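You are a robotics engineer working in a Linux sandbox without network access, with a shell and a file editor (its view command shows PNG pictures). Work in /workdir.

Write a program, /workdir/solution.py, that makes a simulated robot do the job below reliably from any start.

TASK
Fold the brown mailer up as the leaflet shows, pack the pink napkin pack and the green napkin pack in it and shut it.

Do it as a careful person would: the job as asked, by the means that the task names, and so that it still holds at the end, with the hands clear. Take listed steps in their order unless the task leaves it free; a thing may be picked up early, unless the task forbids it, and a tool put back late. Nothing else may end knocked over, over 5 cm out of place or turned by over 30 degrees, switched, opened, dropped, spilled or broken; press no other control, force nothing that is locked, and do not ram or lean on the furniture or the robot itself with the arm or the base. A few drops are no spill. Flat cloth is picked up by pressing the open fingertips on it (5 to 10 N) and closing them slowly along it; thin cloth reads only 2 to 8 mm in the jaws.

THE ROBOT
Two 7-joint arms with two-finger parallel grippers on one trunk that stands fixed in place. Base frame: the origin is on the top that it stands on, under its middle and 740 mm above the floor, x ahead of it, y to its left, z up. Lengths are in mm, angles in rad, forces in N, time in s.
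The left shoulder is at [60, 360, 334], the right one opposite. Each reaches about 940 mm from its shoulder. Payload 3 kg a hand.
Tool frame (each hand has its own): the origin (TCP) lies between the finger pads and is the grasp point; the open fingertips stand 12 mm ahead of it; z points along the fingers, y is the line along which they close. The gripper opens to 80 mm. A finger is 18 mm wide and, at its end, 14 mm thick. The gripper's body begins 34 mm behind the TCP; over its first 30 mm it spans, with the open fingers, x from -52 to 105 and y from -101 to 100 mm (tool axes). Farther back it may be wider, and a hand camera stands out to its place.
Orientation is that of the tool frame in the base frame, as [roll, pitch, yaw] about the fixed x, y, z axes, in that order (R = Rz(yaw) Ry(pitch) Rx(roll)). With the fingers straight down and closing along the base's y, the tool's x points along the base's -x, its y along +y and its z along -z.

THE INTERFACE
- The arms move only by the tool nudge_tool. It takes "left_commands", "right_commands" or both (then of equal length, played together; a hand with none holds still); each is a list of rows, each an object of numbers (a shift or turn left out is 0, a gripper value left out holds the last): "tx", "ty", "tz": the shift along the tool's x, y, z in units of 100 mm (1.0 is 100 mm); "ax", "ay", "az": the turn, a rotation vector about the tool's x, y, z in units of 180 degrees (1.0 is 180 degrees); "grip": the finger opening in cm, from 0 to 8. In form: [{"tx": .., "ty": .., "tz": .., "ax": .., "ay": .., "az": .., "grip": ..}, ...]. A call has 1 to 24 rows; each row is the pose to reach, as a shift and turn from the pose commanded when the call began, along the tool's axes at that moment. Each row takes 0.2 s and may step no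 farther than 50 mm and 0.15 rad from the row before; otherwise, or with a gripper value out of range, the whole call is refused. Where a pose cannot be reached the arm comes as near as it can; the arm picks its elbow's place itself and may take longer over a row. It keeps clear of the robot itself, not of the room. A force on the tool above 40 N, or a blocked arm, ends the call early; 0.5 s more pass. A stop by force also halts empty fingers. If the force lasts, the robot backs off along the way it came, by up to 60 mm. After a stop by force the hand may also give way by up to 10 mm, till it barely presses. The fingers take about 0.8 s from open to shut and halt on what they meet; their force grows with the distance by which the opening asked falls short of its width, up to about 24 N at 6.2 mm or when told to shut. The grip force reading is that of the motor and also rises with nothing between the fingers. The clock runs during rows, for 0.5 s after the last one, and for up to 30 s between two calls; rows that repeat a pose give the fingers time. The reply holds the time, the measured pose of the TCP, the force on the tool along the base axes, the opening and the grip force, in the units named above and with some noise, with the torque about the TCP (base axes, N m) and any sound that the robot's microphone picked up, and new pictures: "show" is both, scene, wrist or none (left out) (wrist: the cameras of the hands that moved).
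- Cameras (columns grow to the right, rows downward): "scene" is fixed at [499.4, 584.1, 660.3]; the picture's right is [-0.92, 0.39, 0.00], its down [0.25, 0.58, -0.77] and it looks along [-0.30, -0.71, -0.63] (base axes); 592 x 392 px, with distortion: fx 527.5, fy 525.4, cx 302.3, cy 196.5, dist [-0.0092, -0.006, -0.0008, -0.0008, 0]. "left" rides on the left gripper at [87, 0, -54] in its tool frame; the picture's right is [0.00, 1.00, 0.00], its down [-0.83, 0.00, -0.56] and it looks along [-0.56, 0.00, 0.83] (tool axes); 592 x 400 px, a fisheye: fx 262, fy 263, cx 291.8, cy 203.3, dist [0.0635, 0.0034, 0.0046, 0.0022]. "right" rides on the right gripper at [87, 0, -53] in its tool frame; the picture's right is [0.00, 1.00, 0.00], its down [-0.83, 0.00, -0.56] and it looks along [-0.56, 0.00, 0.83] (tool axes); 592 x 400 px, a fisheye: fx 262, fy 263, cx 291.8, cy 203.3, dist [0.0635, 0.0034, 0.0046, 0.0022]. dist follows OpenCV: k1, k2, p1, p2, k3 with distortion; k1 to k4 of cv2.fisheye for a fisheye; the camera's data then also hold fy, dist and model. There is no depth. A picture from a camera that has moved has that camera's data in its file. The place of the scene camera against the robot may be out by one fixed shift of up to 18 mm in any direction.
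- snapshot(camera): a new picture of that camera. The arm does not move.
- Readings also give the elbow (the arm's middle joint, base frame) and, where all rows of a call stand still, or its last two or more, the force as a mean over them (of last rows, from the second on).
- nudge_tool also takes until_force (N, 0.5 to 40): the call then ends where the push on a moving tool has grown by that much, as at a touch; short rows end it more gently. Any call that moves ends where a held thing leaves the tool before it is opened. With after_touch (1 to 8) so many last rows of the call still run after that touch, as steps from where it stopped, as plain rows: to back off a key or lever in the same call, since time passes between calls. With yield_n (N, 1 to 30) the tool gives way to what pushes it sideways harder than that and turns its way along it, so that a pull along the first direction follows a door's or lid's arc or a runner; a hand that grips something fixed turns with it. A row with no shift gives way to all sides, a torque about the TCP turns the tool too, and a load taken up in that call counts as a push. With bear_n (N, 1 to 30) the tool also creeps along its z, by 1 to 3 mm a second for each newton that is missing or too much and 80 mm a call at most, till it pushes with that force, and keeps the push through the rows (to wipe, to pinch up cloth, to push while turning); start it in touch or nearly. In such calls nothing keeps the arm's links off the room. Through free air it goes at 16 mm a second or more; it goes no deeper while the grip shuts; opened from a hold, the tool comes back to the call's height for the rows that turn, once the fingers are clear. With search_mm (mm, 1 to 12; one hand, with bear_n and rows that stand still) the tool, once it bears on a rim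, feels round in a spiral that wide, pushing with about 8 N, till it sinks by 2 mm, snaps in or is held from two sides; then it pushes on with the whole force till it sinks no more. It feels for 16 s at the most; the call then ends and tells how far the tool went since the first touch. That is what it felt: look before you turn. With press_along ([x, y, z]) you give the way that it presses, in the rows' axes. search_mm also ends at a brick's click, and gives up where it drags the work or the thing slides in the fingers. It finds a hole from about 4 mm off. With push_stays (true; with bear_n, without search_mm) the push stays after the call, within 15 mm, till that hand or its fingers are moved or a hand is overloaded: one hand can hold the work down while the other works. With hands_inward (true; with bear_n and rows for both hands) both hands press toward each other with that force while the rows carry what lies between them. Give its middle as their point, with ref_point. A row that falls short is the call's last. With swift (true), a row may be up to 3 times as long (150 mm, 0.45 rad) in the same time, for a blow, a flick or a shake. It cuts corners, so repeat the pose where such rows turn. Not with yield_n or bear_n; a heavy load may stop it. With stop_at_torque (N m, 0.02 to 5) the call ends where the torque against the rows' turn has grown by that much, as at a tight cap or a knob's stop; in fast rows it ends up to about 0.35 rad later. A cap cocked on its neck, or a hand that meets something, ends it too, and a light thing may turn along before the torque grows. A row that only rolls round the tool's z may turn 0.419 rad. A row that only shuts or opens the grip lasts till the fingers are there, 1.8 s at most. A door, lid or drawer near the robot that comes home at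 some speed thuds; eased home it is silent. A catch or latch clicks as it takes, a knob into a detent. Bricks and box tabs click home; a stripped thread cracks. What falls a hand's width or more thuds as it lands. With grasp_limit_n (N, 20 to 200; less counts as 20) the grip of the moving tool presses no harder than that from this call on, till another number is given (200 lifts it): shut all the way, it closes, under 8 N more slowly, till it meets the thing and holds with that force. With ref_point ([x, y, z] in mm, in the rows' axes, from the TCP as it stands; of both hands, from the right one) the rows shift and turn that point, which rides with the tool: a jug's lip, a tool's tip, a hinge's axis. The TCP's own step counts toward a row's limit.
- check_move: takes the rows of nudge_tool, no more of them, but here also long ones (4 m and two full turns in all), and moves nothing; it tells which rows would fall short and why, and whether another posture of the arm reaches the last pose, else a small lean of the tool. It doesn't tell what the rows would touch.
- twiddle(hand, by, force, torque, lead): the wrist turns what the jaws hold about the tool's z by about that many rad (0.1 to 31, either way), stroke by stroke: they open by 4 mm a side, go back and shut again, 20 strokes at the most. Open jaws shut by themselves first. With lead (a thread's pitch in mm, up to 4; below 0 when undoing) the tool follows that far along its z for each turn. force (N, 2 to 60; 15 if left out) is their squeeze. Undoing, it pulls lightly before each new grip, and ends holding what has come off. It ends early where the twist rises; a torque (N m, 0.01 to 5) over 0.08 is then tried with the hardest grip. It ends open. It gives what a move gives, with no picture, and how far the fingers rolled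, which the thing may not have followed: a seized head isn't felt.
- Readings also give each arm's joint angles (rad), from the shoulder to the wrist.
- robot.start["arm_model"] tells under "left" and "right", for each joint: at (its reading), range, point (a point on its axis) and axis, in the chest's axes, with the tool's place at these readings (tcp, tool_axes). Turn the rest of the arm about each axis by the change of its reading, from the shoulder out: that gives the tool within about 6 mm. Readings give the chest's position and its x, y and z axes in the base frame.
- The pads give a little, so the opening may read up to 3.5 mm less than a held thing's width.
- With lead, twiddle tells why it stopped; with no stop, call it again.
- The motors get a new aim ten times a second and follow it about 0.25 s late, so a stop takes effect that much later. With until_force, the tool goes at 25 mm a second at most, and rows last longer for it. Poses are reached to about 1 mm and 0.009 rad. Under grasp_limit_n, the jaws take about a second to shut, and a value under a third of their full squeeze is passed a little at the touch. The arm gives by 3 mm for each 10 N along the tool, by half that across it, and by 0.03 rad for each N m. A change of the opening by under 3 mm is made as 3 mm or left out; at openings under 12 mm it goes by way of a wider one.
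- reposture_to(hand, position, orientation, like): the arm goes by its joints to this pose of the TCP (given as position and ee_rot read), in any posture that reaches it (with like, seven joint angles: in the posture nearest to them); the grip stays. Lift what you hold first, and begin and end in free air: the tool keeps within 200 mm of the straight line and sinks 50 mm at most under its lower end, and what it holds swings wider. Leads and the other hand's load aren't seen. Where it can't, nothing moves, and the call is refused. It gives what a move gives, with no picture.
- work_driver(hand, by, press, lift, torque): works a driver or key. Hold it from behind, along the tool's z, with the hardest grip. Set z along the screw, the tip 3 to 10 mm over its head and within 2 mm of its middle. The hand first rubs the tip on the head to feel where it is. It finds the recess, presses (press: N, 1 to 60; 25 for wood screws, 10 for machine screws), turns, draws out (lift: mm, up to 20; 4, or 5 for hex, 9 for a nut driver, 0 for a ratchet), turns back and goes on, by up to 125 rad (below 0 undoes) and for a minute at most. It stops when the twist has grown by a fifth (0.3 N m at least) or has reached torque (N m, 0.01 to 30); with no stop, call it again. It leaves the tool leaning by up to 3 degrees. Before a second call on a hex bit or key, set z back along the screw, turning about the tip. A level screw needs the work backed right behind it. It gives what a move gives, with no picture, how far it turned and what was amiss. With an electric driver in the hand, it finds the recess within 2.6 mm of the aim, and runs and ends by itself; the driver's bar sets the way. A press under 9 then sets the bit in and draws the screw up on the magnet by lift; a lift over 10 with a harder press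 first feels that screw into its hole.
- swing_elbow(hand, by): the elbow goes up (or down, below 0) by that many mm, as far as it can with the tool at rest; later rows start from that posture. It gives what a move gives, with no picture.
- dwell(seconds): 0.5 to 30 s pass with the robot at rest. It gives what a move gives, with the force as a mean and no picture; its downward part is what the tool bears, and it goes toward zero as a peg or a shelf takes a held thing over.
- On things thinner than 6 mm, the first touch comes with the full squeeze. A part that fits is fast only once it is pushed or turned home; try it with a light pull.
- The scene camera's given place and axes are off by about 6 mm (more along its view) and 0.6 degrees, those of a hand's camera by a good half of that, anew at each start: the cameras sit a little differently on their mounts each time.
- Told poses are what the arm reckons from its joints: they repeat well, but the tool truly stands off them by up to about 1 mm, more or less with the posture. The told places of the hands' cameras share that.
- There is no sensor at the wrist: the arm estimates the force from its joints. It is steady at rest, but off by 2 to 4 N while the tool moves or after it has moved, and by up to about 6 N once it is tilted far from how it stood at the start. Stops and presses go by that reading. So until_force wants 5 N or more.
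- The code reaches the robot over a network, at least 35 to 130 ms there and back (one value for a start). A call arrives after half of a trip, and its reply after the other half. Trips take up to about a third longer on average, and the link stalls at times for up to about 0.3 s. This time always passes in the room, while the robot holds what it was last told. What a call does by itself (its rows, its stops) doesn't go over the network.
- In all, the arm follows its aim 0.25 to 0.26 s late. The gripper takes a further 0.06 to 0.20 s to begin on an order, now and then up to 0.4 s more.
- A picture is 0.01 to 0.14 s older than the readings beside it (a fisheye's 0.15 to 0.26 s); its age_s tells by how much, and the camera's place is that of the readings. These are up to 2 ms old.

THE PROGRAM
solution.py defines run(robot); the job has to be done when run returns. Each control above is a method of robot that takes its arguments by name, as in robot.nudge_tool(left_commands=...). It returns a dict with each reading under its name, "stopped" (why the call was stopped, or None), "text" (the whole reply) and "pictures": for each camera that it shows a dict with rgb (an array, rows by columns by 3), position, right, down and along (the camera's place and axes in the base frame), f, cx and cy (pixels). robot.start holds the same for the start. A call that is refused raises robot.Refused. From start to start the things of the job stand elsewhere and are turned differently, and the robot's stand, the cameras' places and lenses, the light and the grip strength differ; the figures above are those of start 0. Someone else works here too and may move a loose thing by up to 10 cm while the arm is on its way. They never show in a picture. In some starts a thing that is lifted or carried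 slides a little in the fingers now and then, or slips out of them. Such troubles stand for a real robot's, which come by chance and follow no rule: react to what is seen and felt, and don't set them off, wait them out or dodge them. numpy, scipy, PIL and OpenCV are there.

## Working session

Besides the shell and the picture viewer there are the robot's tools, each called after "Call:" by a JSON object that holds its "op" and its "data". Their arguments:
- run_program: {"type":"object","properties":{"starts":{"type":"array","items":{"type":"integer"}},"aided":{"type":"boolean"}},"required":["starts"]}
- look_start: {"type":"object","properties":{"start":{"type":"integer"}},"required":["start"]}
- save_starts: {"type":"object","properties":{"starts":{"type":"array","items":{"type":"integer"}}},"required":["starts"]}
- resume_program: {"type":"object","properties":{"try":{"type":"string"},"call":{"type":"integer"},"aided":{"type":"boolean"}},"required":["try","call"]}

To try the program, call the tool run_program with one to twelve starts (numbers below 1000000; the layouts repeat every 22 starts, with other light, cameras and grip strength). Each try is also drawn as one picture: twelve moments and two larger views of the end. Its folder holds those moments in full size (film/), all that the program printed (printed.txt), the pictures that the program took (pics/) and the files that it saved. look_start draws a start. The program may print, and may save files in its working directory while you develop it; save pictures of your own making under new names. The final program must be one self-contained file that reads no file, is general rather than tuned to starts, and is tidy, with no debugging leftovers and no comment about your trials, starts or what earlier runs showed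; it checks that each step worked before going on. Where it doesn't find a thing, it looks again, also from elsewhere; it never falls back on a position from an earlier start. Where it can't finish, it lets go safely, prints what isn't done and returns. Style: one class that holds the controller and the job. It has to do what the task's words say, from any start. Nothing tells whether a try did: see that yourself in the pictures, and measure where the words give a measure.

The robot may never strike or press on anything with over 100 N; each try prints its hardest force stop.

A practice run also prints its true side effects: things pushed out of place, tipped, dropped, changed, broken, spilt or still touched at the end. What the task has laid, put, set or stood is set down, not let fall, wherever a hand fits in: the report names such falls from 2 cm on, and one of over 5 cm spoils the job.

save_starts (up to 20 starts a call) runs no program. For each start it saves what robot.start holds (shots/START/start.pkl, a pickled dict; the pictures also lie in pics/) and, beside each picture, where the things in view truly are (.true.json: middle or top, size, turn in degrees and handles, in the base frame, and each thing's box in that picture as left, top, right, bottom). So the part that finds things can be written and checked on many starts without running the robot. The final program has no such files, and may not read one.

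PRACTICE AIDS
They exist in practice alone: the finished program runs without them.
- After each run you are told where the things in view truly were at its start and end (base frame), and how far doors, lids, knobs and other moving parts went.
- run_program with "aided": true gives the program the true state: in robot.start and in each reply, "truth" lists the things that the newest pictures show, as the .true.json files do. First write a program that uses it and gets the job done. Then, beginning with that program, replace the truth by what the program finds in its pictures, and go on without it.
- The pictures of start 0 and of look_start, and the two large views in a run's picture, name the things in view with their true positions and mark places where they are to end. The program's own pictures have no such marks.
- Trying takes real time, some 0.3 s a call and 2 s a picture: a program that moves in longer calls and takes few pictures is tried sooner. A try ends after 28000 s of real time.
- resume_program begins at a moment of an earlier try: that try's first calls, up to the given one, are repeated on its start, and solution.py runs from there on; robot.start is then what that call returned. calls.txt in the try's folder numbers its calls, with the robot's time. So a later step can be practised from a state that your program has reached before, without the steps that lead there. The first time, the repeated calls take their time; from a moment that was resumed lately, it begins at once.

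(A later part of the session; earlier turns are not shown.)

```bash
cd /workdir/dev; wc -l parts/*.py; cat parts/1_head.py; cat parts/2_arm.py
```

```text
   256 parts/1_head.py
   279 parts/2_arm.py
   163 parts/3_move.py
   337 parts/4_see.py
   205 parts/5_strokes.py
   639 parts/6_job.py
  1879 total
"""Fold a roll-end mailer, pack two napkin packs in it and shut it, with two arms.

Lengths are in mm, joint angles in rad and all other angles in degrees. Poses are 4 x 4
matrices. The mailer's frame lies under the middle of its base, y towards the lid, z up.
A stroke is a list of legs, and a leg is a list of (tool pose, finger opening).
"""
import itertools
from collections import namedtuple
from contextlib import contextmanager, suppress
from functools import partial

import cv2
import numpy as np
from scipy.ndimage import map_coordinates
from scipy.optimize import least_squares
from scipy.sparse.csgraph import dijkstra
from scipy.spatial.transform import Rotation

HANDS = ("left", "right")
OTHER = {"left": "right", "right": "left"}
SIDES = {"left": -1, "right": 1}
UP = np.array([0.0, 0.0, 1.0])
EYE = np.eye(4)
FLIP_X = np.diag([-1.0, 1, 1, 1])
FLIP_Y = np.diag([1.0, -1, 1, 1])


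def unit(vector):
    vector = np.asarray(vector, float)
    return vector / np.linalg.norm(vector, axis=-1, keepdims=True)


def cos_sin(angle):
    return np.cos(np.radians(angle)), np.sin(np.radians(angle))


def pose(point=(0, 0, 0), turn=(0, 0, 0)):
    """The pose with this origin and rotation vector."""
    result = np.eye(4)
    result[:3, :3] = cv2.Rodrigues(np.radians(np.array(turn, float)))[0]
    result[:3, 3] = point
    return result


def about(point, turn):
    """A turn about an axis through a point."""
    return pose(point, turn) @ pose(np.negative(point))


def lying(place):
    """Poses on the table for places (..., 3) given as x, y and yaw."""
    place = np.asarray(place, float)
    cos, sin = cos_sin(place[..., 2])
    result = np.tile(EYE, place.shape[:-1] + (1, 1))
    result[..., 0, 0] = result[..., 1, 1] = cos
    result[..., 1, 0], result[..., 0, 1] = sin, -sin
    result[..., :2, 3] = place[..., :2]
    return result


def carry(frame, points):
    """Points (n, 3) of one or more frames, in the frames' parent."""
    return points @ frame[..., :3, :3].swapaxes(-1, -2) + frame[..., None, :3, 3]


def grid(*axes):
    return np.array(list(itertools.product(*axes)), float)


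def wrap(angle):
    return (angle + 180) % 360 - 180


def effort(places, other):
    """How far places (..., 3) are from another one; a degree counts as much as a mm."""
    return np.linalg.norm((places - other)[..., :2], axis=-1) + np.abs(wrap(places[..., 2] - other[2]))


def tool(tip, along, camera):
    """The tool pose with the middle of the fingertips at tip."""
    along = unit(along)
    camera = unit(camera - along * (along @ camera))
    result = np.eye(4)
    result[:3] = np.column_stack([camera, np.cross(along, camera), along, tip - 12 * along])
    return result


def jaws(point, lean, toward, camera, across=0):
    """A hand that closes along toward and leans that way; point lies across from its tips' middle."""
    toward = np.array([*toward, 0.0])
    cos, sin = cos_sin(lean)
    tip = np.asarray(point) - across * (cos * toward - sin * UP)
    return tool(tip, -sin * toward - cos * UP, camera * np.cross(toward, UP))


def tipped(point, lean, toward):
    """A hand that has its camera on the side toward and leans that way."""
    toward = np.array([*toward, 0.0])
    cos, sin = cos_sin(lean)
    return tool(np.asarray(point, float), -sin * toward - cos * UP, toward)


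def shifted(leg, x=0, y=0, z=0, gap=None):
    """A leg of one pose: the last pose of leg, shifted."""
    return [(pose((x, y, z)) @ leg[-1][0], leg[-1][1] if gap is None else gap)]


def mirrored(stroke, side):
    """A stroke written for the mailer's right side, on the given side."""
    return [[(FLIP_X @ aim @ FLIP_Y if side < 0 else aim, gap) for aim, gap in leg] for leg in stroke]


def distance(first, second):
    """The shift and the turn between two poses."""
    cos = (np.trace(first[:3, :3].T @ second[:3, :3]) - 1) / 2
    return np.linalg.norm(second[:3, 3] - first[:3, 3]), np.degrees(np.arccos(np.clip(cos, -1, 1)))


def between(first, second, step, turn):
    """Evenly spaced poses after first, up to second."""
    count = int(max(1, np.ceil(np.max(np.divide(distance(first, second), (step, turn))))))
    swing = Rotation.from_matrix(first[:3, :3].T @ second[:3, :3]).as_rotvec(degrees=True)
    shift = second[:3, 3] - first[:3, 3]
    return [pose(shift * share) @ first @ pose(turn=swing * share)
            for share in np.arange(1, count + 1) / count]


# The right arm (the left one is its mirror image): joints, and balls that stand for its links.
SHOULDER = np.array([60.0, -360.0, 0.0])
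LOWEST = np.array([-2.862, -1.728, -2.862, 0.72, -2.862, -0.576, -3.648])
HIGHEST = np.array([2.862, 1.728, 2.862, 3.037, 2.862, 3.124, 2.077])
JOINT_SIGN = np.array([1.0, 1, 1, -1, 1, -1, 1])
JOINT_ZERO = np.array([0, 0, 0, 0, 0, np.pi, np.pi / 4])
LINKS = [pose(turn=(twist, 0, 0)) @ pose((length, 0, offset)) for length, twist, offset in (
    (0, 0, 334), (0, -90, 0), (0, 90, 316), (82.5, 90, 0), (-82.5, -90, 384), (0, 90, 0), (88, 90, 0))]
FLANGE = pose((0, 0, 207.2), (0, 0, 135))
BALLS = np.array([  # link, x, y, z, radius
    (0, 0, 0, 30, 80), (0, 0, 0, 110, 62), (0, -90, 0, 20, 85),
    (1, 0, 0, -150, 57), (1, 0, -40, -75, 62), (1, 0, -75, 0, 66),
    (2, 0, 0, 0, 60), (2, 0, 0, 75, 66), (2, 0, -75, 40, 62), (2, 0, -170, 0, 57),
    (3, 0, 0, -90, 57), (3, 41, 30, -45, 62), (3, 82, 60, 0, 64),
    (4, 0, 0, 60, 64), (4, -41, 55, 30, 62), (4, -82, 115, 0, 57),
    (5, 0, 10, -215, 57), (5, 0, 45, -165, 44), (5, 0, 76, -120, 35), (5, 0, 95, -70, 38),
    (5, 0, 70, 0, 54), (5, 0, 97, -5, 50),
    (6, 0, 0, 5, 57), (6, 44, 15, 0, 54), (6, 88, -15, 0, 50), (6, 88, 45, 0, 51),
    (7, 0, 0, 78, 49), (7, 55, 55, 84, 24),
    (8, 0, 0, -70, 38), (8, 0, 36, -70, 38), (8, 0, -36, -70, 38), (8, 0, 70, -58, 34),
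    (8, 0, -70, -58, 34), (8, 0, 72, -80, 34), (8, 0, -72, -80, 34), (8, -40, 0, -70, 26),
    (8, 94, 0, -70, 21), (8, 62, 0, -84, 15), (8, 0, 0, -10, 24),
    (8, 0, 45, -8, 22), (8, 0, -45, -8, 22)], float)
BALL_LINK, BALL_RADIUS = BALLS[:, 0].astype(int), BALLS[:, 4]
BALL_CENTRE = np.column_stack([BALLS[:, 1:4], np.ones(len(BALLS))])
ROOT, OUTER, WRIST, HAND = BALL_LINK <= 2, BALL_LINK >= 3, BALL_LINK >= 5, BALL_LINK == 8
PALM = HAND & (BALLS[:, 3] < -34)
SWINGING = OUTER & (np.arange(len(BALLS)) < 24)  # the balls whose place a tool pose leaves open
SWIVELS = (0, -0.35, 0.35, -0.7, 0.7, -1.1, 1.1, -1.5, 1.5)
HOME = tipped((170, -750, 330), 0, (-1, 0))
LENS = np.array([87.0, 0.0, -54.0])  # a hand's camera, in the tool's frame
AMPLE = 22  # a clearance that needs no bettering
# The clearances that a way should keep, how much less at its ends, and what a hop costs that keeps no more.
DEMANDS = (33, 2, 0), (15, 6, 4), (5, 12, 12), (-20, 35, 40)
BEARING = 17  # so many newtons keep the flat blank from sliding
TALLEST = 270  # nothing on the table is taller
JUT = 20  # a fingertip gets under card that juts this far over the table's edge
INLAND = [(0, 0, 55)]  # the middle of the folded mailer keeps this far from the table's edge
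BACKED = [(-70, -59, 20)]  # the table lies under the hand that holds the front wall
LID_HOLDS = (-8, 16, -1), (-5, 22, 1), (-20, 12, 1), (-45, 0, 1)  # holds on the front wall that clear the wings

# Obstacles are boxes: frame, lowest corner, highest corner.
POST = [(EYE, (-44, -44, 0), (44, 44, 80)), (EYE, (-100, -32, 75), (55, 32, 110)),
        (EYE, (-20, -20, 0), (20, 20, 1000))]
ARM_FEET = [(EYE, (-95, y - 90, 0), (135, y + 90, 300)) for y in (-360, 360)]

# The mailer's blank: for each panel its parent, a point and the axis of its crease, and its outline.
CARD = 3.0
PANELS = {
    "base": (None, None, None, [(-98.2, -59), (98.2, -59), (98.2, 59), (-98.2, 59)]),
    "front wall": ("base", (0, -59), (-1, 0), [(-94.8, -116.7), (94.8, -116.7), (94.8, -59), (-94.8, -59)]),
    "back wall": ("base", (0, 59), (1, 0), [(-94.8, 59), (94.8, 59), (94.8, 117.7), (-94.8, 117.7)]),
    "lid": ("back wall", (0, 117.7), (1, 0), [(-86, 117.7), (86, 117.7), (86, 232.3), (-86, 232.3)]),
    "tuck": ("lid", (0, 232.3), (1, 0), [(80.5, 232.3), (80.5, 264), (75, 278), (61, 283.3),
                                         (-61, 283.3), (-75, 278), (-80.5, 264), (-80.5, 232.3)])}
EAR = [(94.8, 61.5), (145, 61.5), (148, 64.5), (148, 98), (124, 112), (94.8, 114)]
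SIDE_PANELS = {
    "front ear": ("front wall", [(x, -y) for x, y in EAR]),
    "back ear": ("back wall", EAR),
    "outer wall": ("base", [(98.2, -59.3), (157.3, -59.3), (157.3, 59.3), (98.2, 59.3)]),
    "wall top": ("{} outer wall", [(157.3, -55), (164.2, -55), (164.2, 55), (157.3, 55)]),
    "inner wall": ("{} wall top", [(164.2, -55), (219.5, -52.5), (219.5, 52.5), (164.2, 55)]),
    "wing": ("lid", [(86, 121), (98, 125), (113, 136), (126, 152), (134.5, 168), (134.5, 206), (86, 224)])}
PANELS.update({
    f"{side} {name}": (parent.format(side), (sign * outline[0][0], 0), (0, -sign),
                       [(sign * x, y) for x, y in outline])
    for side, sign in SIDES.items() for name, (parent, outline) in SIDE_PANELS.items()})
LID, TUCK = 114.6, 51.7  # their lengths
SET = 0.595  # the share of its widest fold that a crease keeps
EAR_SET = 70  # an ear folded less than this is in the side wall's way
WING_SET = 83  # a wing folded less than this lands on the side wall
PACK = np.array([105.0, 52.0, 16.0])
PINCH = 48  # the opening that holds a pack without crushing it
GRASPS = [(lean, offset, skew) for lean, offset in ((0, 22), (-25, -25), (-25, 25), (25, 30), (-42, -30))
          for skew in (0, -20, 20)]
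COLOURS = ("pink", "green")

# The kinds of pixels, and their tints: log(red / green) and log(blue / green), less the table's.
UNSEEN, TABLE, FLOOR, WHITE, BROWN, PINK, GREEN = range(7)
TINTS = np.array([(0, 0), (0.04, -0.175), (0.19, -0.23), (0.39, -0.5), (0.48, -0.13), (-0.12, -0.45)], np.float32)
ROOM = (TABLE, FLOOR)
FRINGE = 0.8  # a thing's colour spreads by so many pixels past its edge
GOOD_MATCH, FAIR_MATCH = 0.012, 0.06  # shares of a silhouette that a picture may belie
OVERVIEWS = ((70, -600), 180, -4, 450), ((260, -150), 180, 6, 480)  # target, bearing, tilt, distance
CELL = 2  # the map of the table's plane
MAP = np.stack(np.meshgrid(np.arange(-600, 900, CELL), np.arange(-1100, 1100, CELL), 0, indexing="ij"), -1)[:, :, 0]


# A task: the working hand, the ways to make each of its strokes, the ways in which the other hand may
# hold the mailer meanwhile (none: it rests), the points of the mailer (x, y, how far) that have to lie
# so far inside the table's edge (below 0: outside of it), the side of the mailer that is worked on, and
# the folds that the arm has to keep clear of, where they are not the present ones.
Task = namedtuple("Task", "hand strokes holds points side folds", defaults=((), (), None, {}))

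# A step of the job: the test that it is done, its action, how often that is tried, and the pack it is about.
Step = namedtuple("Step", "name done action attempts colour", defaults=(None,))


class Setback(Exception):
    """A step did not go as it should."""


class MailerJob:
    """The controller and the job."""

    def __init__(self, robot):
        self.robot = robot
        self.reading = dict(robot.start)
        self.aim = {hand: self.measured(hand) for hand in HANDS}
        self.place = None
        self.angles = dict.fromkeys(PANELS, 0.0)
        self.seen_angles = dict(self.angles)
        self.packs, self.packed = {}, {}
        self.carried = self.grasp = None
        self.holds = {}
        self.doubted = self.station = None
        self.failures, self.setbacks = [], 0
        self.clicks = 0
        self.lifted, self.bent, self.locked = set(), set(), set()
        self.shut = False
        self.chance = np.random.default_rng(0)
        self.blank_rings = np.array([self.rings(outline, CARD) for *_, outline in PANELS.values()])
        self.table_tints = {}
        self.mounts = dict.fromkeys(HANDS, EYE)
        # Until it has been surveyed, the table counts as endless and as covered with tall things.
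        self.table = np.array([(1.0, 0.0, 9999.0)])
        self.clutter = np.full(MAP.shape[:2], -999.0)
        self.neighbours = []

    # ---------------------------------------------------------------- the arms' model

    @staticmethod
    def link_frames(joints):
        """The frames of the right arm's links and tool for postures (..., 7)."""
        angle = joints * JOINT_SIGN + JOINT_ZERO
        frames = np.empty(joints.shape[:-1] + (9, 4, 4))
        frames[..., 0, :, :] = pose(SHOULDER)
        for index, link in enumerate(LINKS):
            parent = frames[..., index, :, :]
            frame = (parent.reshape(-1, 4) @ link).reshape(parent.shape)
            cos, sin = np.cos(angle[..., index, None]), np.sin(angle[..., index, None])
            frames[..., index + 1, :, 0] = frame[..., 0] * cos + frame[..., 1] * sin
            frames[..., index + 1, :, 1] = frame[..., 1] * cos - frame[..., 0] * sin
            frames[..., index + 1, :, 2:] = frame[..., 2:]
        frames[..., 8, :, :] = frames[..., 7, :, :] @ FLANGE
        return frames

    @staticmethod
    def as_right(hand, frame):
        return FLIP_Y @ frame @ FLIP_Y if hand == "left" else frame

    def tool_pose(self, hand, joints):
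        return self.as_right(hand, self.link_frames(joints)[..., 8, :, :])

    def follow(self, hand, joints, goal, rounds=3, free=np.ones(7)):
        """The postures that the arm takes on its way to goal, and by how much they miss it."""
        goal = self.as_right(hand, goal)
        for done in range(rounds + 1):
            frames = self.link_frames(joints)
            tcp = frames[..., 8, :, :]
            shift = goal[..., :3, 3] - tcp[..., :3, 3]
            if done == rounds:
                askew = np.abs(tcp[..., :3, :3] - goal[..., :3, :3]).max((-1, -2))
                return joints, np.linalg.norm(shift, axis=-1) + 100 * askew
            turn = np.cross(tcp[..., :3, :3], goal[..., :3, :3], axis=-2).sum(-1) / 2
            axes = frames[..., 1:8, :3, 2] * (JOINT_SIGN * free)[:, None]
            arms = tcp[..., None, :3, 3] - frames[..., 1:8, :3, 3]
            effect = np.concatenate([np.cross(axes, arms) / 1000, axes], -1)
            wanted = np.concatenate([shift / 1000, turn], -1)[..., None]
            step = (effect @ np.linalg.solve(effect.swapaxes(-1, -2) @ effect + 3e-5 * np.eye(6), wanted))[..., 0]
            joints = joints + step / np.maximum(1, 2 * np.abs(step).max(-1, keepdims=True))

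    def posture(self, hand, goal, swivel):
        """Elbow-up postures for goal, with the upper arm rolled by swivel."""
        own = self.as_right(hand, goal)
        wrist = own[..., :3, 3] - 207 * own[..., :3, 2] - SHOULDER
        reach = np.hypot(wrist[..., 0], wrist[..., 1])
        joints = np.zeros(np.broadcast(reach, swivel).shape + (7,))
        joints[..., 1] = np.clip((reach - 480) / 350, -0.7, 1.2)
        joints[..., 0] = np.arctan2(wrist[..., 1], wrist[..., 0]) - 0.9 * np.asarray(swivel)
        joints[..., 2] = swivel
        joints[..., 3] = np.clip(3.7 - reach / 340, 0.8, 2.8)
        joints[..., 5] = np.pi - joints[..., 1] - joints[..., 3]
        axes = self.link_frames(joints)[..., 8, :3, :3].swapaxes(-1, -2) @ own[..., :3, :3]
        joints[..., 6] = np.arctan2(axes[..., 1, 0] - axes[..., 0, 1], axes[..., 0, 0] + axes[..., 1, 1])
        return self.unwound(self.follow(hand, joints, goal, 9, np.arange(7) != 2)[0])

    @staticmethod
    def unwound(joints):
        middle = (LOWEST[6] + HIGHEST[6]) / 2
        joints[..., 6] = middle + np.radians(wrap(np.degrees(joints[..., 6] - middle)))
        return joints

    def joints(self, hand):
        return np.array(self.reading[f"{hand}_joint angles"], float)

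    def balls(self, hand, joints):
        frames = self.link_frames(joints)[..., BALL_LINK, :3, :]
        return np.einsum("...kij,kj->...ki", frames, BALL_CENTRE) * (1, SIDES[hand], 1)

    @staticmethod
    def ball_gaps(first, second, first_radius=BALL_RADIUS, second_radius=BALL_RADIUS):
        squares = ((first ** 2).sum(-1)[..., None] + (second ** 2).sum(-1)[..., None, :]
                   - 2 * first @ second.swapaxes(-1, -2))
        return np.sqrt(np.maximum(squares, 0)) - first_radius[:, None] - second_radius

    @staticmethod
    def box_gap(points, radius, boxes):
        """The least distance of balls (..., n, 3) from the boxes; below 0 inside."""
        least = np.full(points.shape[:-2], 999.0)
        for frame, low, high in boxes:
            local = (points - frame[..., None, :3, 3]) @ frame[..., :3, :3]
            out = np.maximum(np.subtract(low, local), local - high)
            gap = np.linalg.norm(np.maximum(out, 0), axis=-1) + np.minimum(out.max(-1), 0) - radius
            least = np.minimum(least, gap.min(-1, initial=999))
        return least

    def table_gap(self, balls, which):
        balls = balls[..., which, :]
        return (np.hypot(np.minimum(self.on_table(balls), 0), np.maximum(balls[..., 2], 0)) - BALL_RADIUS[which]).min(-1)

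    def clutter_gap(self, points, radius):
        """The least distance of balls (..., n, 3) from what else stands on the table."""
        cell = np.clip((points[..., :2] - MAP[0, 0, :2]) / CELL, 0, np.subtract(MAP.shape[:2], 1)).astype(int)
        beside, above = self.clutter[cell[..., 0], cell[..., 1]], points[..., 2] - TALLEST
        inside = np.minimum(np.maximum(beside, above), 0)
        return (np.hypot(np.maximum(beside, 0), np.maximum(above, 0)) + inside - radius).min(-1)

    def clearance(self, joints, balls):
        """How far postures keep from their joints' ends, themselves, the table and the furniture."""
        arm = OUTER & ~HAND
        own = self.ball_gaps(balls[..., WRIST, :], balls[..., ROOT, :], BALL_RADIUS[WRIST], BALL_RADIUS[ROOT])
        return np.min([400 * np.minimum(joints - LOWEST, HIGHEST - joints).min(-1), own.min((-1, -2)),
                       self.table_gap(balls, arm), 2 * self.table_gap(balls, PALM),
                       self.box_gap(balls[..., OUTER, :], BALL_RADIUS[OUTER], POST + self.neighbours) - 4,
                       self.clutter_gap(balls[..., OUTER, :], BALL_RADIUS[OUTER])], 0)

    def apart(self, first, second):
        """The distance between the arms; a stroke itself keeps the two hands apart."""
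        margin = 8 * (HAND | ROOT)
        return (self.ball_gaps(first, second) + 76 * np.outer(HAND, HAND) - margin - margin[:, None]).min((-1, -2))

    # ---------------------------------------------------------------- the mailer's model

    @staticmethod
    def panel_frames(angles):
        """For each panel, what takes it from the flat blank to its place in the mailer's frame."""
        frames = {None: EYE}
        for name, (parent, point, axis, _) in PANELS.items():
            fold = about((*point, CARD / 2), np.array([*axis, 0]) * angles[name]) if parent else EYE
            frames[name] = frames[parent] @ fold
        return frames

    def outlines(self, angles, step=30):
        """Points round each panel, in the mailer's frame."""
        frames, points = self.panel_frames(angles), {}
        for name, (*_, outline) in PANELS.items():
            corners = np.array([(x, y, CARD / 2) for x, y in outline])
            points[name] = carry(frames[name], np.vstack([
                np.linspace(start, end, int(np.linalg.norm(end - start) / step) + 1, endpoint=False)
                for start, end in zip(corners, np.roll(corners, -1, 0))]))
        return points

    def card_boxes(self, frame, folds=()):
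        """Boxes round the panels that stand up."""
        return [(frame, points.min(0), points.max(0))
                for points in self.outlines(self.angles | dict(folds)).values() if points[:, 2].max() > 20]

    def pack_boxes(self, but=None):
        return [(lying(place), PACK * (-0.5, -0.5, -9), PACK * (0.5, 0.5, 1))
                for colour, place in self.packs.items() if colour != but]

    def on_table(self, points):
        """How far points (..., 2 or 3) lie inside the table's edges."""
        return (self.table[:, 2] - points[..., :2] @ self.table[:, :2].T).min(-1)

    def room(self, places):
        """How much room the mailer has at these places, and how safely it lies on the table."""
        frames = lying(places)
        points = np.vstack(list(self.outlines(self.angles).values()))
        weight = carry(frames, points.mean(0)[None])[..., 0, :]
        standing = carry(frames, points[points[:, 2] > 8])
        return np.min([self.on_table(weight) - 10, self.on_table(frames[..., :3, 3]) - 10,
                       self.clutter_gap(carry(frames, points), 0),
                       self.box_gap(carry(frames, points), 0, self.pack_boxes()),
                       self.box_gap(standing, 0, POST), self.box_gap(standing, 10, ARM_FEET)], 0)

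    # ---------------------------------------------------------------- planning

    @staticmethod
    def landmarks(stroke):
        """Enough poses along a stroke to plan it by."""
        kept = [stroke[0][0][0]]
        for leg in stroke:
            for index, (aim, _) in enumerate(leg, 1):
                corner = len(leg) < 3 or index == len(leg)
                if np.max(np.divide(distance(kept[-1], aim), (10, 3) if corner else (40, 12))) > 1:
                    kept += between(kept[-1], aim, 75, 25)
        return np.array(kept)

    def sweep(self, hand, paths, frames, joints=None, folds=()):
        """Clearance, first posture and balls for tool paths (n, k, 4, 4), for each swivel."""
        if joints is None:
            joints = self.posture(hand, paths[:, None, 0], SWIVELS)
        first, swept, least = joints, [], 999
        boxes = self.card_boxes(EYE, folds)
        for index in range(paths.shape[1]):
            joints, miss = self.follow(hand, joints, paths[:, None, index])
            balls = self.balls(hand, joints)
            card = [(frames[:, None, min(index, frames.shape[1] - 1)], low, high) for _, low, high in boxes]
            least = np.minimum(least, np.min([
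                self.clearance(joints, balls), np.where(miss > 3, -miss, 999),
                self.box_gap(balls[..., SWINGING, :], BALL_RADIUS[SWINGING], card) + 8], 0))
            swept.append(balls)
        return least, first, np.stack(swept, 2)

    def solo_sweep(self, hand, paths, frames, joints=None):
        """A sweep while the other arm rests."""
        least, first, swept = self.sweep(hand, paths, frames, joints)
        return np.minimum(least, self.apart(swept, self.balls(OTHER[hand], self.home_posture())).min(-1)), first, swept

    def options(self, hand, frames, ways, folds=()):
        """Sweeps of all ways to make a stroke, as (clearance, way, first posture, balls)."""
        found = []
        for way in ways:
            least, first, swept = self.sweep(hand, frames[:, None] @ self.landmarks(way), frames[:, None], None, folds)
            least = np.minimum(least, 1.5 * AMPLE) - 2 * np.abs(SWIVELS)
            found += [(least[:, index], way, first[:, index], swept[:, index]) for index in range(len(SWIVELS))]
        return found

    def plan(self, frames, task, other=None):
        """The clearance that a task leaves at each frame, and the best choices at the first one.

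        Without a hold, the other arm rests, or stands in the posture other.
        """
        hand, strokes, holds = task[:3]
        work = [self.options(hand, frames, ways, task.folds) for ways in strokes]
        resting = self.balls(OTHER[hand], self.home_posture() if other is None else other)
        holders = self.options(OTHER[hand], frames, holds) or [
            (np.full(len(frames), 999.0), None, [None], np.tile(resting, (len(frames), 1, 1, 1)))]
        best, chosen = np.full(len(frames), -999.0), None
        for least, hold, hold_posture, hold_balls in holders:
            least, choice = np.minimum(least, self.jut(frames, task)), [(hold, hold_posture[0])]
            for options in work:
                top, pick = np.full(len(frames), -999.0), None
                for own, way, posture, balls in options:
                    value = np.minimum(own, least)
                    live = value > np.maximum(top, best)
                    if live.any():
                        gap = self.apart(balls[live], hold_balls[live, -1:]).min(1)
                        value[live] = np.minimum(value[live], gap)
                        if live[0] and value[0] > top[0]:
                            pick = (way, posture[0])
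                        top[live] = np.maximum(top[live], value[live])
                least = np.minimum(least, top)
                choice.append(pick)
            if least[0] > best[0]:
                chosen = choice
            best = np.maximum(best, least)
        return best, chosen

    @staticmethod
    def tasks(sides, strokes, holds, points):
        """A task that is written for the mailer's right side, on these sides and for either hand."""
        return [Task(hand, [[mirrored(way, SIDES[side]) for way in ways] for ways in strokes],
                     [mirrored(hold, SIDES[side]) for hold in holds], np.multiply(points, (SIDES[side], 1, 1)), side)
                for side in sides for hand in HANDS]

    @staticmethod
    def sketch(task):
        """A task cut down to one pose for each way, which is quick to plan."""
        return task._replace(strokes=[[[way[len(way) // 2][-1:]] for way in ways] for ways in task.strokes],
                             holds=[[hold[-1][-1:]] for hold in task.holds])

    def jut(self, frames, task):
        """By how much a task's points lie farther inside the table's edge than they must, or outside."""
        points = np.reshape(task.points, (-1, 3))
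        spare = np.sign(points[:, 2]) * (self.on_table(carry(frames, points * (1, 1, 0))) - points[:, 2])
        return spare.min(1, initial=2 * AMPLE)

    def grasp_plan(self, hand, colour, grasps, twist=3):
        """The ease, stroke and first posture of the best way to take up a pack, with the forearm twisted so far."""
        frame, mailer = lying(self.packs[colour]), lying(self.place)
        boxes = self.card_boxes(mailer)
        best, home = (-999, None, None), self.home_posture()
        for (lean, offset, skew), end in itertools.product(grasps, (1, -1)):
            oddness = abs(lean) / 3 + abs(skew) / 4
            if 1.5 * AMPLE - oddness < best[0] + 4:
                continue
            stroke = self.pick_stroke(end, lean, offset, skew)
            path = frame @ self.landmarks(stroke)
            seeds = np.tile(self.posture(hand, path[0], 0), (75, 1))
            swing, seeds[:, 2], seeds[:, 4] = grid((-1.1, 0, 1.1), (-1.1, -0.5, 0, 0.5, 1.1), (-2.2, -1, 0, 1, 2.2)).T
            seeds[:, 0] += swing
            seeds[:, 3] = np.minimum(seeds[:, 3], 2.8)
            seeds = self.unwound(self.follow(hand, seeds, path[0], 20)[0])
            least, _, swept = self.solo_sweep(hand, path[None], mailer[None, None], seeds[None])
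            least = np.minimum(least[0], self.box_gap(swept[0][..., HAND, :], BALL_RADIUS[HAND], boxes).min(-1) + 10)
            least[(seeds[:, 0] > 2.2) | (np.abs(seeds[:, 4]) > twist)] = -999
            score = np.minimum(least, 1.5 * AMPLE) - np.abs(seeds[:, [2, 4]]) @ (2, 3) - oddness
            index = score.argmax()
            if least[index] > -4 and score[index] > best[0] and self.open_way(hand, seeds[index], home, self.place):
                best = (score[index], stroke, seeds[index])
        return best

    def home_posture(self):
        return self.posture("right", HOME, 0)
```

```bash
cd /workdir/dev; cat parts/3_move.py parts/5_strokes.py
```

```text
    # ---------------------------------------------------------------- moving

    def call(self, control, **arguments):
        try:
            reply = getattr(self.robot, control)(**arguments)
        except self.robot.Refused as refusal:
            raise Setback(f"{control} was refused: {refusal}") from refusal
        self.reading.update(reply)
        self.clicks += str(reply.get("heard")).count("click")
        return reply

    def measured(self, hand):
        turn = Rotation.from_euler("xyz", self.reading[f"{hand}_ee_rot"]).as_rotvec(degrees=True)
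        return pose(self.reading[f"{hand}_position"], turn)

    def opening(self, hand):
        return self.reading[f"{hand}_gripper_width"]

    def wait(self, seconds):
        self.call("dwell", seconds=seconds)

    def move(self, hand, leg, step=40, turn=8, frame=None, laden=False, **options):
        """Take the tool along a leg (of the mailer's frame, unless told), by such steps a row.

        Unless the hand is laden, card may come and go between its fingers.
        """
        frame = lying(self.place) if frame is None else frame
        rows = [(self.aim[hand], None)]
        for aim, gap in leg:
            rows += [(part, gap) for part in between(rows[-1][0], frame @ aim, step, turn)]
        rows = rows[1:]
        while rows:
            batch = rows[:24]
            reply = self.call("nudge_tool", **{f"{hand}_commands": [self.row(hand, *row) for row in batch]}, **options)
            stop = reply["stopped"]
            if stop:
                self.aim = {each: self.measured(each) for each in HANDS}
                if laden or "left the tool" not in stop:
                    raise Setback(f"the {hand} hand was {stop}")
                rows = rows[np.argmin([sum(distance(self.aim[hand], aim)) for aim, _ in batch]):]
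                continue
            self.aim[hand], rows = batch[-1][0], rows[24:]
            give = 5 + 0.8 * np.linalg.norm(reply[f"{hand}_contact_force"])
            if distance(self.aim[hand], self.measured(hand))[0] > give:
                self.aim[hand] = self.measured(hand)
                raise Setback(f"the {hand} hand fell short of its aim")

    def row(self, hand, aim, gap):
        change = np.linalg.inv(self.aim[hand]) @ aim
        turn = Rotation.from_matrix(change[:3, :3]).as_rotvec() / np.pi
        row = dict(zip(("tx", "ty", "tz", "ax", "ay", "az"), map(float, [*change[:3, 3] / 100, *turn])))
        return row if gap is None else {**row, "grip": float(gap) / 10}

    def grip(self, hand, gap):
        self.move(hand, [(self.aim[hand], gap)], frame=EYE)

    def rise(self, hand, height):
        self.move(hand, shifted([(self.aim[hand], None)], z=height), step=25, frame=EYE)

    def waypoints(self, hand, start, goal):
        """Postures that a way may pass: some near its ends, and some high over the table."""
        ends = self.tool_pose(hand, np.array([start, goal]))
        lifts = np.array([pose(lift) for lift in ((0, 0, 80), (0, 0, 170), (80, 0, 170), (-60, 0, 170), (0, 80, 170),
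                                                  (0, -80, 170), (120, 0, 20), (200, 0, 90), (140, 0, 250))])
        lifted = [self.follow(hand, np.tile(joints, (len(lifts), 1)), lifts @ end, 6)[0]
                  for joints, end in zip((start, goal), ends)]
        aloft = np.array([tipped((x, -SIDES[hand] * y, 360), 0, (-1, 0)) for x, y in grid((330, 480), (0, 250, 500))])
        high = np.vstack([self.posture(hand, aloft, swivel) for swivel in {0, round(goal[2]), round(start[2])}]
                         + [self.home_posture()])
        rolled = [np.append(joints[:6], roll) for joints in high for roll in (start[6], goal[6])]
        return np.vstack([*lifted, rolled])

    def route(self, hand, start, goal, other, place, demands):
        """Postures that lead from start to goal, clear of the other arm and of the mailer at place; or None."""
        boxes = self.pack_boxes(self.carried) + ([] if place is None else self.card_boxes(lying(place)))
        other = self.balls(OTHER[hand], other)
        costs = np.array([cost for *_, cost in demands] + [np.inf])

        def gaps(joints):
            balls = self.balls(hand, joints)
            return np.stack([self.clearance(joints, balls), self.ball_gaps(balls, other).min((-1, -2)),
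                             self.box_gap(balls[:, OUTER], BALL_RADIUS[OUTER] + 45 * bool(self.carried), boxes),
                             self.table_gap(balls, HAND) - 10], -1), balls[:, HAND].mean(1)

        def grade(joints):
            """How many of the demands postures fail; near the way's tight ends, less is asked of them."""
            found, points = gaps(joints)
            away = np.linalg.norm(points[:, None] - end_points, axis=-1)
            expected = (end_gaps + 0.12 * away[..., None]).min(1)
            return sum((found < np.minimum(expected - give, wanted)).any(1) for wanted, give, _ in demands)

        end_gaps, end_points = gaps(np.array([start, goal]))
        nodes = np.vstack([start, goal, self.waypoints(hand, start, goal)])
        for _ in range(4):
            grades = grade(nodes)
            grades = np.maximum(grades, grades[:, None])
            length, checked = np.abs(nodes[:, None] - nodes).max(-1) + 0.8, set()
            while len(checked) < 400:
                total, before = dijkstra(length + costs[grades], indices=0, return_predecessors=True)
                if np.isinf(total[1]):
                    break
                way = [1]
                while way[0]:
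                    way.insert(0, before[way[0]])
                pair = next((pair for pair in list(zip(way, way[1:]))[::-1] if pair not in checked), None)
                if not pair:
                    return nodes[way]
                checked.add(pair)
                grades[pair] = grade(np.linspace(*nodes[list(pair)], int(length[pair] * 24) - 16)).max()
            more = np.repeat([start, goal], 60, 0) + self.chance.normal(0, 0.3, (120, 7))
            nodes = np.vstack([nodes, more[grade(more) < 2]])
        return None

    def open_way(self, hand, goal, other, place):
        """Whether an arm gets from its rest to a posture with room to spare."""
        return self.route(hand, self.home_posture(), goal, other, place, DEMANDS[:2]) is not None

    def hop(self, hand, joints, like):
        """Have an arm go by its joints to the tool pose of a posture; tells whether it agreed to."""
        aim = self.tool_pose(hand, joints)
        try:
            reply = self.call("reposture_to", hand=hand, position=aim[:3, 3].tolist(), like=like.tolist(),
                              orientation=Rotation.from_matrix(aim[:3, :3]).as_euler("xyz").tolist())
        except Setback:
            return False
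        if reply["stopped"]:
            self.aim = {each: self.measured(each) for each in HANDS}
            raise Setback(f"the {hand} arm was stopped: {reply['stopped']}")
        self.aim[hand] = aim
        return True

    def take_posture(self, hand, joints):
        """Go to a posture in one hop, else in short ones, else by rows."""
        if not self.hop(hand, joints, joints):
            start = self.joints(hand)
            for part in np.linspace(start, joints, int(np.abs(joints - start).max() / 0.7) + 2)[1:]:
                if not self.hop(hand, part, part):
                    self.move(hand, [(self.tool_pose(hand, part), None)], frame=EYE)

    def travel(self, hand, goal, demands=DEMANDS[:3]):
        """Go through free air to a posture, by hops so short that the tool's way is nearly straight."""
        if np.abs(goal - self.joints(hand)).max() < 0.03:
            return
        nodes = self.route(hand, self.joints(hand), goal, self.joints(OTHER[hand]), self.place, demands)
        if nodes is None:
            raise Setback(f"the {hand} arm finds no free way")
        for start, end in zip(nodes, nodes[1:]):
            way = self.tool_pose(hand, np.linspace(start, end, 7))[:, :3, 3]
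            bow = np.linalg.norm(way - np.linspace(way[0], way[-1], 7), axis=1).max()
            for joints in np.linspace(start, end, int(np.sqrt(bow / 35)) + 2)[1:]:
                self.take_posture(hand, joints)
        error = self.joints(hand) - goal
        if np.abs(error).max() > 0.06:
            self.hop(hand, goal, goal - error)

    def resting(self, hand):
        return np.abs(self.joints(hand) - self.home_posture()).max() < 0.25

    def rest(self, *hands, demands=DEMANDS[:3]):
        for hand in hands:
            if not self.resting(hand):
                self.travel(hand, self.home_posture(), demands)

    # ---------------------------------------------------------------- strokes

    @staticmethod
    def view_stroke(target, bearing, tilt, away):
        """Look at a point from so far away, from that bearing and so far off the vertical."""
        toward, (cos, sin) = cos_sin(bearing), cos_sin(tilt)
        aim = tipped((0, 0, 0), tilt - 26, toward)
        lens = np.array([*(target + away * sin * np.array(toward)), away * cos])
        return [[(pose(lens - carry(aim, LENS[None])[0]) @ aim, 80)]]

    @staticmethod
    def drag_stroke(start, way, twist, camera):
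        """Draw the flat blank along by two fingertips that lean the way they go, and twist as they go."""
        def pressed(share):
            toward = lying((0, 0, twist * (share - 0.5)))[:2, :2] @ unit(way)
            return tipped((*(start + share * way), 4), 20 * camera, camera * toward), 60 + abs(twist) / 3

        down, draw = [pressed(0)], [pressed(share) for share in np.linspace(0, 1, 5)]
        return [shifted(down, z=90), shifted(down, z=8), down, draw, shifted(draw, z=90)]

    @staticmethod
    def wall_stroke(hinge, out, length, angles, camera, skew=0):
        """Get a pad under a wall where it juts over the table's edge, and push the wall up.

        The hand leans away from the wall's hinge, or by skew to the side of that.
        """
        def behind(angle):
            lean = np.interp(angle, (30, 90), (45, 26))
            cos, sin = cos_sin(angle)
            down_cos, down_sin = cos_sin(max(angle, 90 - lean))
            depth = np.interp(angle, (0, 60), (14, 12 + length / 20))
            corner = hinge + np.multiply(out, length * cos - depth * down_cos + 1.5 * sin + abs(skew) / 8)
            return jaws((*corner, 1.5 + length * sin - depth * down_sin - 1.5 * cos), lean, toward, camera, 27), 54

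        toward = lying((0, 0, skew))[:2, :2] @ out
        under, *push = [behind(angle) for angle in np.arange(angles[1], angles[0] - 1, -6)[::-1]]
        back = [behind(angle) for angle in np.linspace(angles[1], SET * angles[1] - 8, 6)[1:]]
        aside = 40 * toward
        return [shifted([under], *aside, 90), shifted([under], *aside) + [under], push, back + shifted(back, *aside, 55)]

    @staticmethod
    def overfold_stroke(camera):
        """Push the lid over and press the back wall on, against its ears, so that it rests upright."""
        def behind(angle, radius, lean=26):
            cos, sin = cos_sin(angle)
            return jaws((0, 59 + radius * cos + 1.5 * sin, 1.5 + radius * sin - 1.5 * cos), lean, (0, 1), camera, -14), 0

        arc = [behind(angle, 205) for angle in range(56, 137, 10)] + [behind(134, 48, 18)]
        press = [behind(angle, 48, 18) for angle in range(137, 159, 3)]
        return [shifted(arc[:1], z=60), arc[:1], arc + press, press[::-3] + arc[::-1] + shifted(arc[:1], z=60)]

    @staticmethod
    def press_stroke(x, y, camera):
        """Press the blank on the table with the open fingertips."""
        down = [(tipped((x, y, -4), 0, camera), 80)]
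        return [shifted(down, z=100), shifted(down, z=15), shifted(down, z=8), down]

    @staticmethod
    def wall_hold(x, lean, camera=-1):
        """Take the front wall from above."""
        hold = [(tipped((x, -59, 27 + lean / 3), -camera * lean, (camera, 0)), 0)]
        down = shifted(hold, y=-21, z=42, gap=72) + shifted(hold, y=-21, gap=72)
        return [shifted(hold, y=-40, z=75, gap=72), down, shifted(hold, y=-8, gap=34) + shifted(hold, gap=18) + hold, shifted(hold, z=-4)]

    @staticmethod
    def front_ear_stroke():
        def behind(angle):
            cos, sin = cos_sin(angle)
            off = 1.5 + 14 * abs(sin) + 8.75 * abs(cos)
            return tipped((94.8 + 36 * cos + off * sin, -59 + 36 * sin - off * cos, 32), 0, (0, -1)), 0

        start, back = [behind(-22)], [behind(angle) for angle in (130, 110, 90, 62)]
        return [shifted(start, z=55), start, [behind(angle) for angle in range(0, 151, 15)], back + shifted(back, z=55)]

    @staticmethod
    def swing_stroke(hinge, reach, height, widest, leans, gap):
        """Fold a flap at the side of the lid or the back wall forward, turning the hand with it."""
        def behind(angle):
            radius = np.interp(angle, (60, 90), (reach, 39))
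            cos, sin = cos_sin(angle)
            turned_cos, turned_sin = cos_sin(np.clip(angle, 0, 90))
            out, back = np.array([turned_cos, -turned_sin, 0]), np.array([turned_sin, turned_cos, 0])
            touch = np.array([hinge + radius * cos + 1.5 * sin, 62 - radius * sin + 1.5 * cos, height])
            corner = 8 * np.clip((angle - 90) / 15, 0, 1)
            lean = np.interp(angle, (45, 90), leans)
            return tipped(touch + (14 + gap / 2) * back + corner * out, lean, out[:2]), gap

        start, back = shifted([behind(-25)], y=13), [behind(angle) for angle in (125, 105, 85, 62)]
        return [shifted(start, x=25, z=45), start, [behind(angle) for angle in np.linspace(-25, widest, 13)],
                back + shifted(back, x=20, y=-20, z=50)]

    @staticmethod
    def roll_stroke(lifted, bent, y=-2):
        """Raise a side flap that is lifted so far, fold it over the ears and pinch its tabs into their slots.

        A flap that is bent already is raised by one finger while the other one comes down on it.
        """
        def finger(x, z, lean, gap=0):
            """The outer corner of the leading finger."""
            return jaws((x, y, z), lean, (1, 0), 1, -14 - gap / 2), gap

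        def flap(angle, lean):
            cos, sin = cos_sin(angle)
            radius = max(116 - angle / 5, 106)
            return finger(98.2 + radius * cos, 1.3 + radius * sin, lean)

        def over(angle, radius, lean, gap):
            cos, sin = cos_sin(angle)
            return finger(95 + radius * cos + 1.5 * sin, 63 + radius * sin - 1.5 * cos, lean, gap)

        def pinch(gap, lean, z, ask=None):
            """The outer pad lies on the outer wall; below z = 18 the palm presses on the wall top."""
            point = (99.9 + 18 * max(0, -cos_sin(lean)[1]), y, z)
            return jaws(point, lean, (1, 0), 1, gap / 2), gap if ask is None else ask

        under = [flap(np.clip(lifted - 10, 8, 22), 30)]
        lift = [flap(angle, lean) for angle, lean in ((30, 30), (40, 30), (50, 28), (60, 24), (70, 18), (80, 12), (90, 6))]
        fold = [over(*step) for step in ((105, 42, 0, 0), (120, 42, 0, 0), (135, 42, 0, 0), (150, 48, 0, 20),
                                         (165, 48, 0, 45), (178, 48, 0, 70))]
        down = [(jaws((x, y, z), 0, (1, 0), 1), gap) for x, z, gap in ((92, 45, 70), (92, 32, 70), (94.7, 26, 50))]
        if bent:
            under, lift, fold, down = ([(jaws((x, y, z), lean, (1, 0), 1, gap / 2), gap) for x, z, lean, gap in leg] for leg in (
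                [(185, 30, 38, 56)], [(140, 34, 38, 56), (112, 43, 38, 56)], [(100, 45, 38, 56), (100, 42, 20, 48)],
                [(100, 36, 0, 44), (100, 26, 0, 38)]))
        squeeze = [pinch(gap, lean, 24) for gap, lean in ((30, -8), (23, -8), (18, 0))]
        flatten = [pinch(18, 0, 11)] * 10 + [pinch(18, 0, 16.5)]
        seat = [pinch(9.5, 0, 16.5, 7)] * 7 + [pinch(9.5, 0, 10, 7)] * 24
        lock = flatten + seat + [pinch(12, 0, 10)] * 6 + [pinch(16, 0, 10)] * 8
        loose = [pinch(16, 0, 22), (pinch(16, 0, 24)[0], 44)]
        return [shifted(under, x=25, z=60), shifted(under, x=25) + under, lift, fold, down, squeeze, lock, loose,
                shifted(loose, z=70)]

    @staticmethod
    def lid_point(lid, tuck=0, reach=0):
        """The middle of the card so far past the tuck's crease, as y and z."""
        (lid_cos, lid_sin), (cos, sin) = cos_sin(lid), cos_sin(lid + tuck)
        return np.array([59 - LID * lid_sin - reach * sin, 60.2 + LID * lid_cos + reach * cos])

    def kink_stroke(self, camera):
        """Take the tuck between the pads and bend it forward."""
        def held(lid, tuck, gap=0):
            return jaws((50, *self.lid_point(lid, tuck, 24)), lid + tuck, (0, -1), camera), gap

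        lid = self.angles["lid"]
        start = [held(lid, -lid, 60)]
        kink = [held(-16 * share, 48 * share) for share in (0.25, 0.5, 0.75, 1)]
        back = [held(4, 26), held(1, 27, 50)]
        return [shifted(start, z=60), start, shifted(start, gap=20) + shifted(start, gap=0), kink,
                back + shifted(back, y=-20, z=60)]

    def tuck_stroke(self, camera):
        """Fold the kinked tuck under the palm."""
        def palmed(lid, tuck, short=0):
            """The tuck's edge lies on the palm, well ahead of its middle."""
            ahead = np.interp(tuck, (30, 70), (14, 30))
            aim = jaws((0, *self.lid_point(lid, tuck, TUCK)), max(0, lid + tuck - 90), (0, -1), camera, ahead)
            return aim @ pose((0, 0, 46 - short)), 80

        lid, tuck = self.angles["lid"], self.angles["tuck"]
        start = [palmed(lid, tuck, 8)]
        fold = [palmed(np.interp(angle, (tuck, 55), (lid, 9)), angle) for angle in np.linspace(tuck, 116, 9)]
        back = [palmed(7, 88), palmed(4, 66)]
        return [shifted(start, z=60), start, fold, back + shifted(back, z=70)]

    def lid_stroke(self, camera):
        """Pinch tuck and lid together, carry them round till the tuck is in, and press the lid down."""
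        def on_tuck(lid, tuck, reach, gap, lean=0):
            touch = self.lid_point(lid, tuck, reach) + 1.5 * np.array(cos_sin(lid + tuck))
            return jaws((0, *touch), lean, (0, -1), camera, gap / 2), gap

        def on_lid(lid, back, gap, lean=0):
            touch = self.lid_point(lid) + back * np.array(cos_sin(lid - 90)) + 1.5 * np.array(cos_sin(lid))
            return jaws((0, *touch), lean, (0, -1), camera, -gap / 2), gap

        def pinched(lid, lean, tuck=128, reach=33):
            """The pose and the gap, and how far from the crease the rear fingertip lies on the lid."""
            (lid_cos, lid_sin), (cos, sin) = cos_sin(lid - lean), cos_sin(lid + tuck - lean)
            back = (-reach * cos - 1.5 * (sin - lid_sin)) / lid_cos
            aim, gap = on_lid(lid, back, reach * sin + back * lid_sin + 1.5 * (lid_cos - cos), lean)
            return (aim, gap - 2), back

        lid, tuck = (2, 64) if self.angles["lid"] < 15 else (self.angles["lid"], self.angles["tuck"])
        start = [on_tuck(lid, tuck, 30, 70)]
        mount = [on_tuck(2, 88, 33, 60), on_tuck(3, 105, 33, 44), on_tuck(5, 118, 33, 33), pinched(8, 0)[0]]
        ride = [pinched(lid, np.clip(lid - 30, 0, 34))[0] for lid in range(12, 73, 3)]
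        back = pinched(72, 34)[1]
        loose = [on_lid(73, back, gap, lean) for gap, lean in zip(np.linspace(ride[-1][1] + 4, 70, 12), np.linspace(31, 0, 12))]
        shut = [on_lid(lid, back, 70) for lid in range(75, 93, 2)]
        return [shifted(start, z=50), start, mount, ride, loose, shut, shifted(shut, z=80)]

    @staticmethod
    def pick_stroke(end, lean, offset, skew):
        """Take a pack by its long sides, so far off its middle; a skewed pack turns into line."""
        down = [(tipped((offset * end, 0, 4 + abs(lean) / 7), lean, np.multiply(end, cos_sin(skew))), 80)]
        return [shifted(down, z=90), shifted(down, z=24), down]

    @staticmethod
    def stow_stroke(x, rear=74.5, low=4, height=21):
        """Bring a pack that reaches so far behind and below the fingertips in along the back wall."""
        down = [(tipped((x, 57.5 - rear, height), 0, (0, -1)), PINCH)]
        over = shifted(down, z=67 + low - height)
        snug = shifted(down, y=8)
        loose = shifted(snug, y=-1, gap=60)
        return [shifted(over, y=-40, z=45), shifted(over, y=-20) + over, down, snug, loose,
                shifted(loose, z=50) + shifted(loose, y=-40, z=95)]
```

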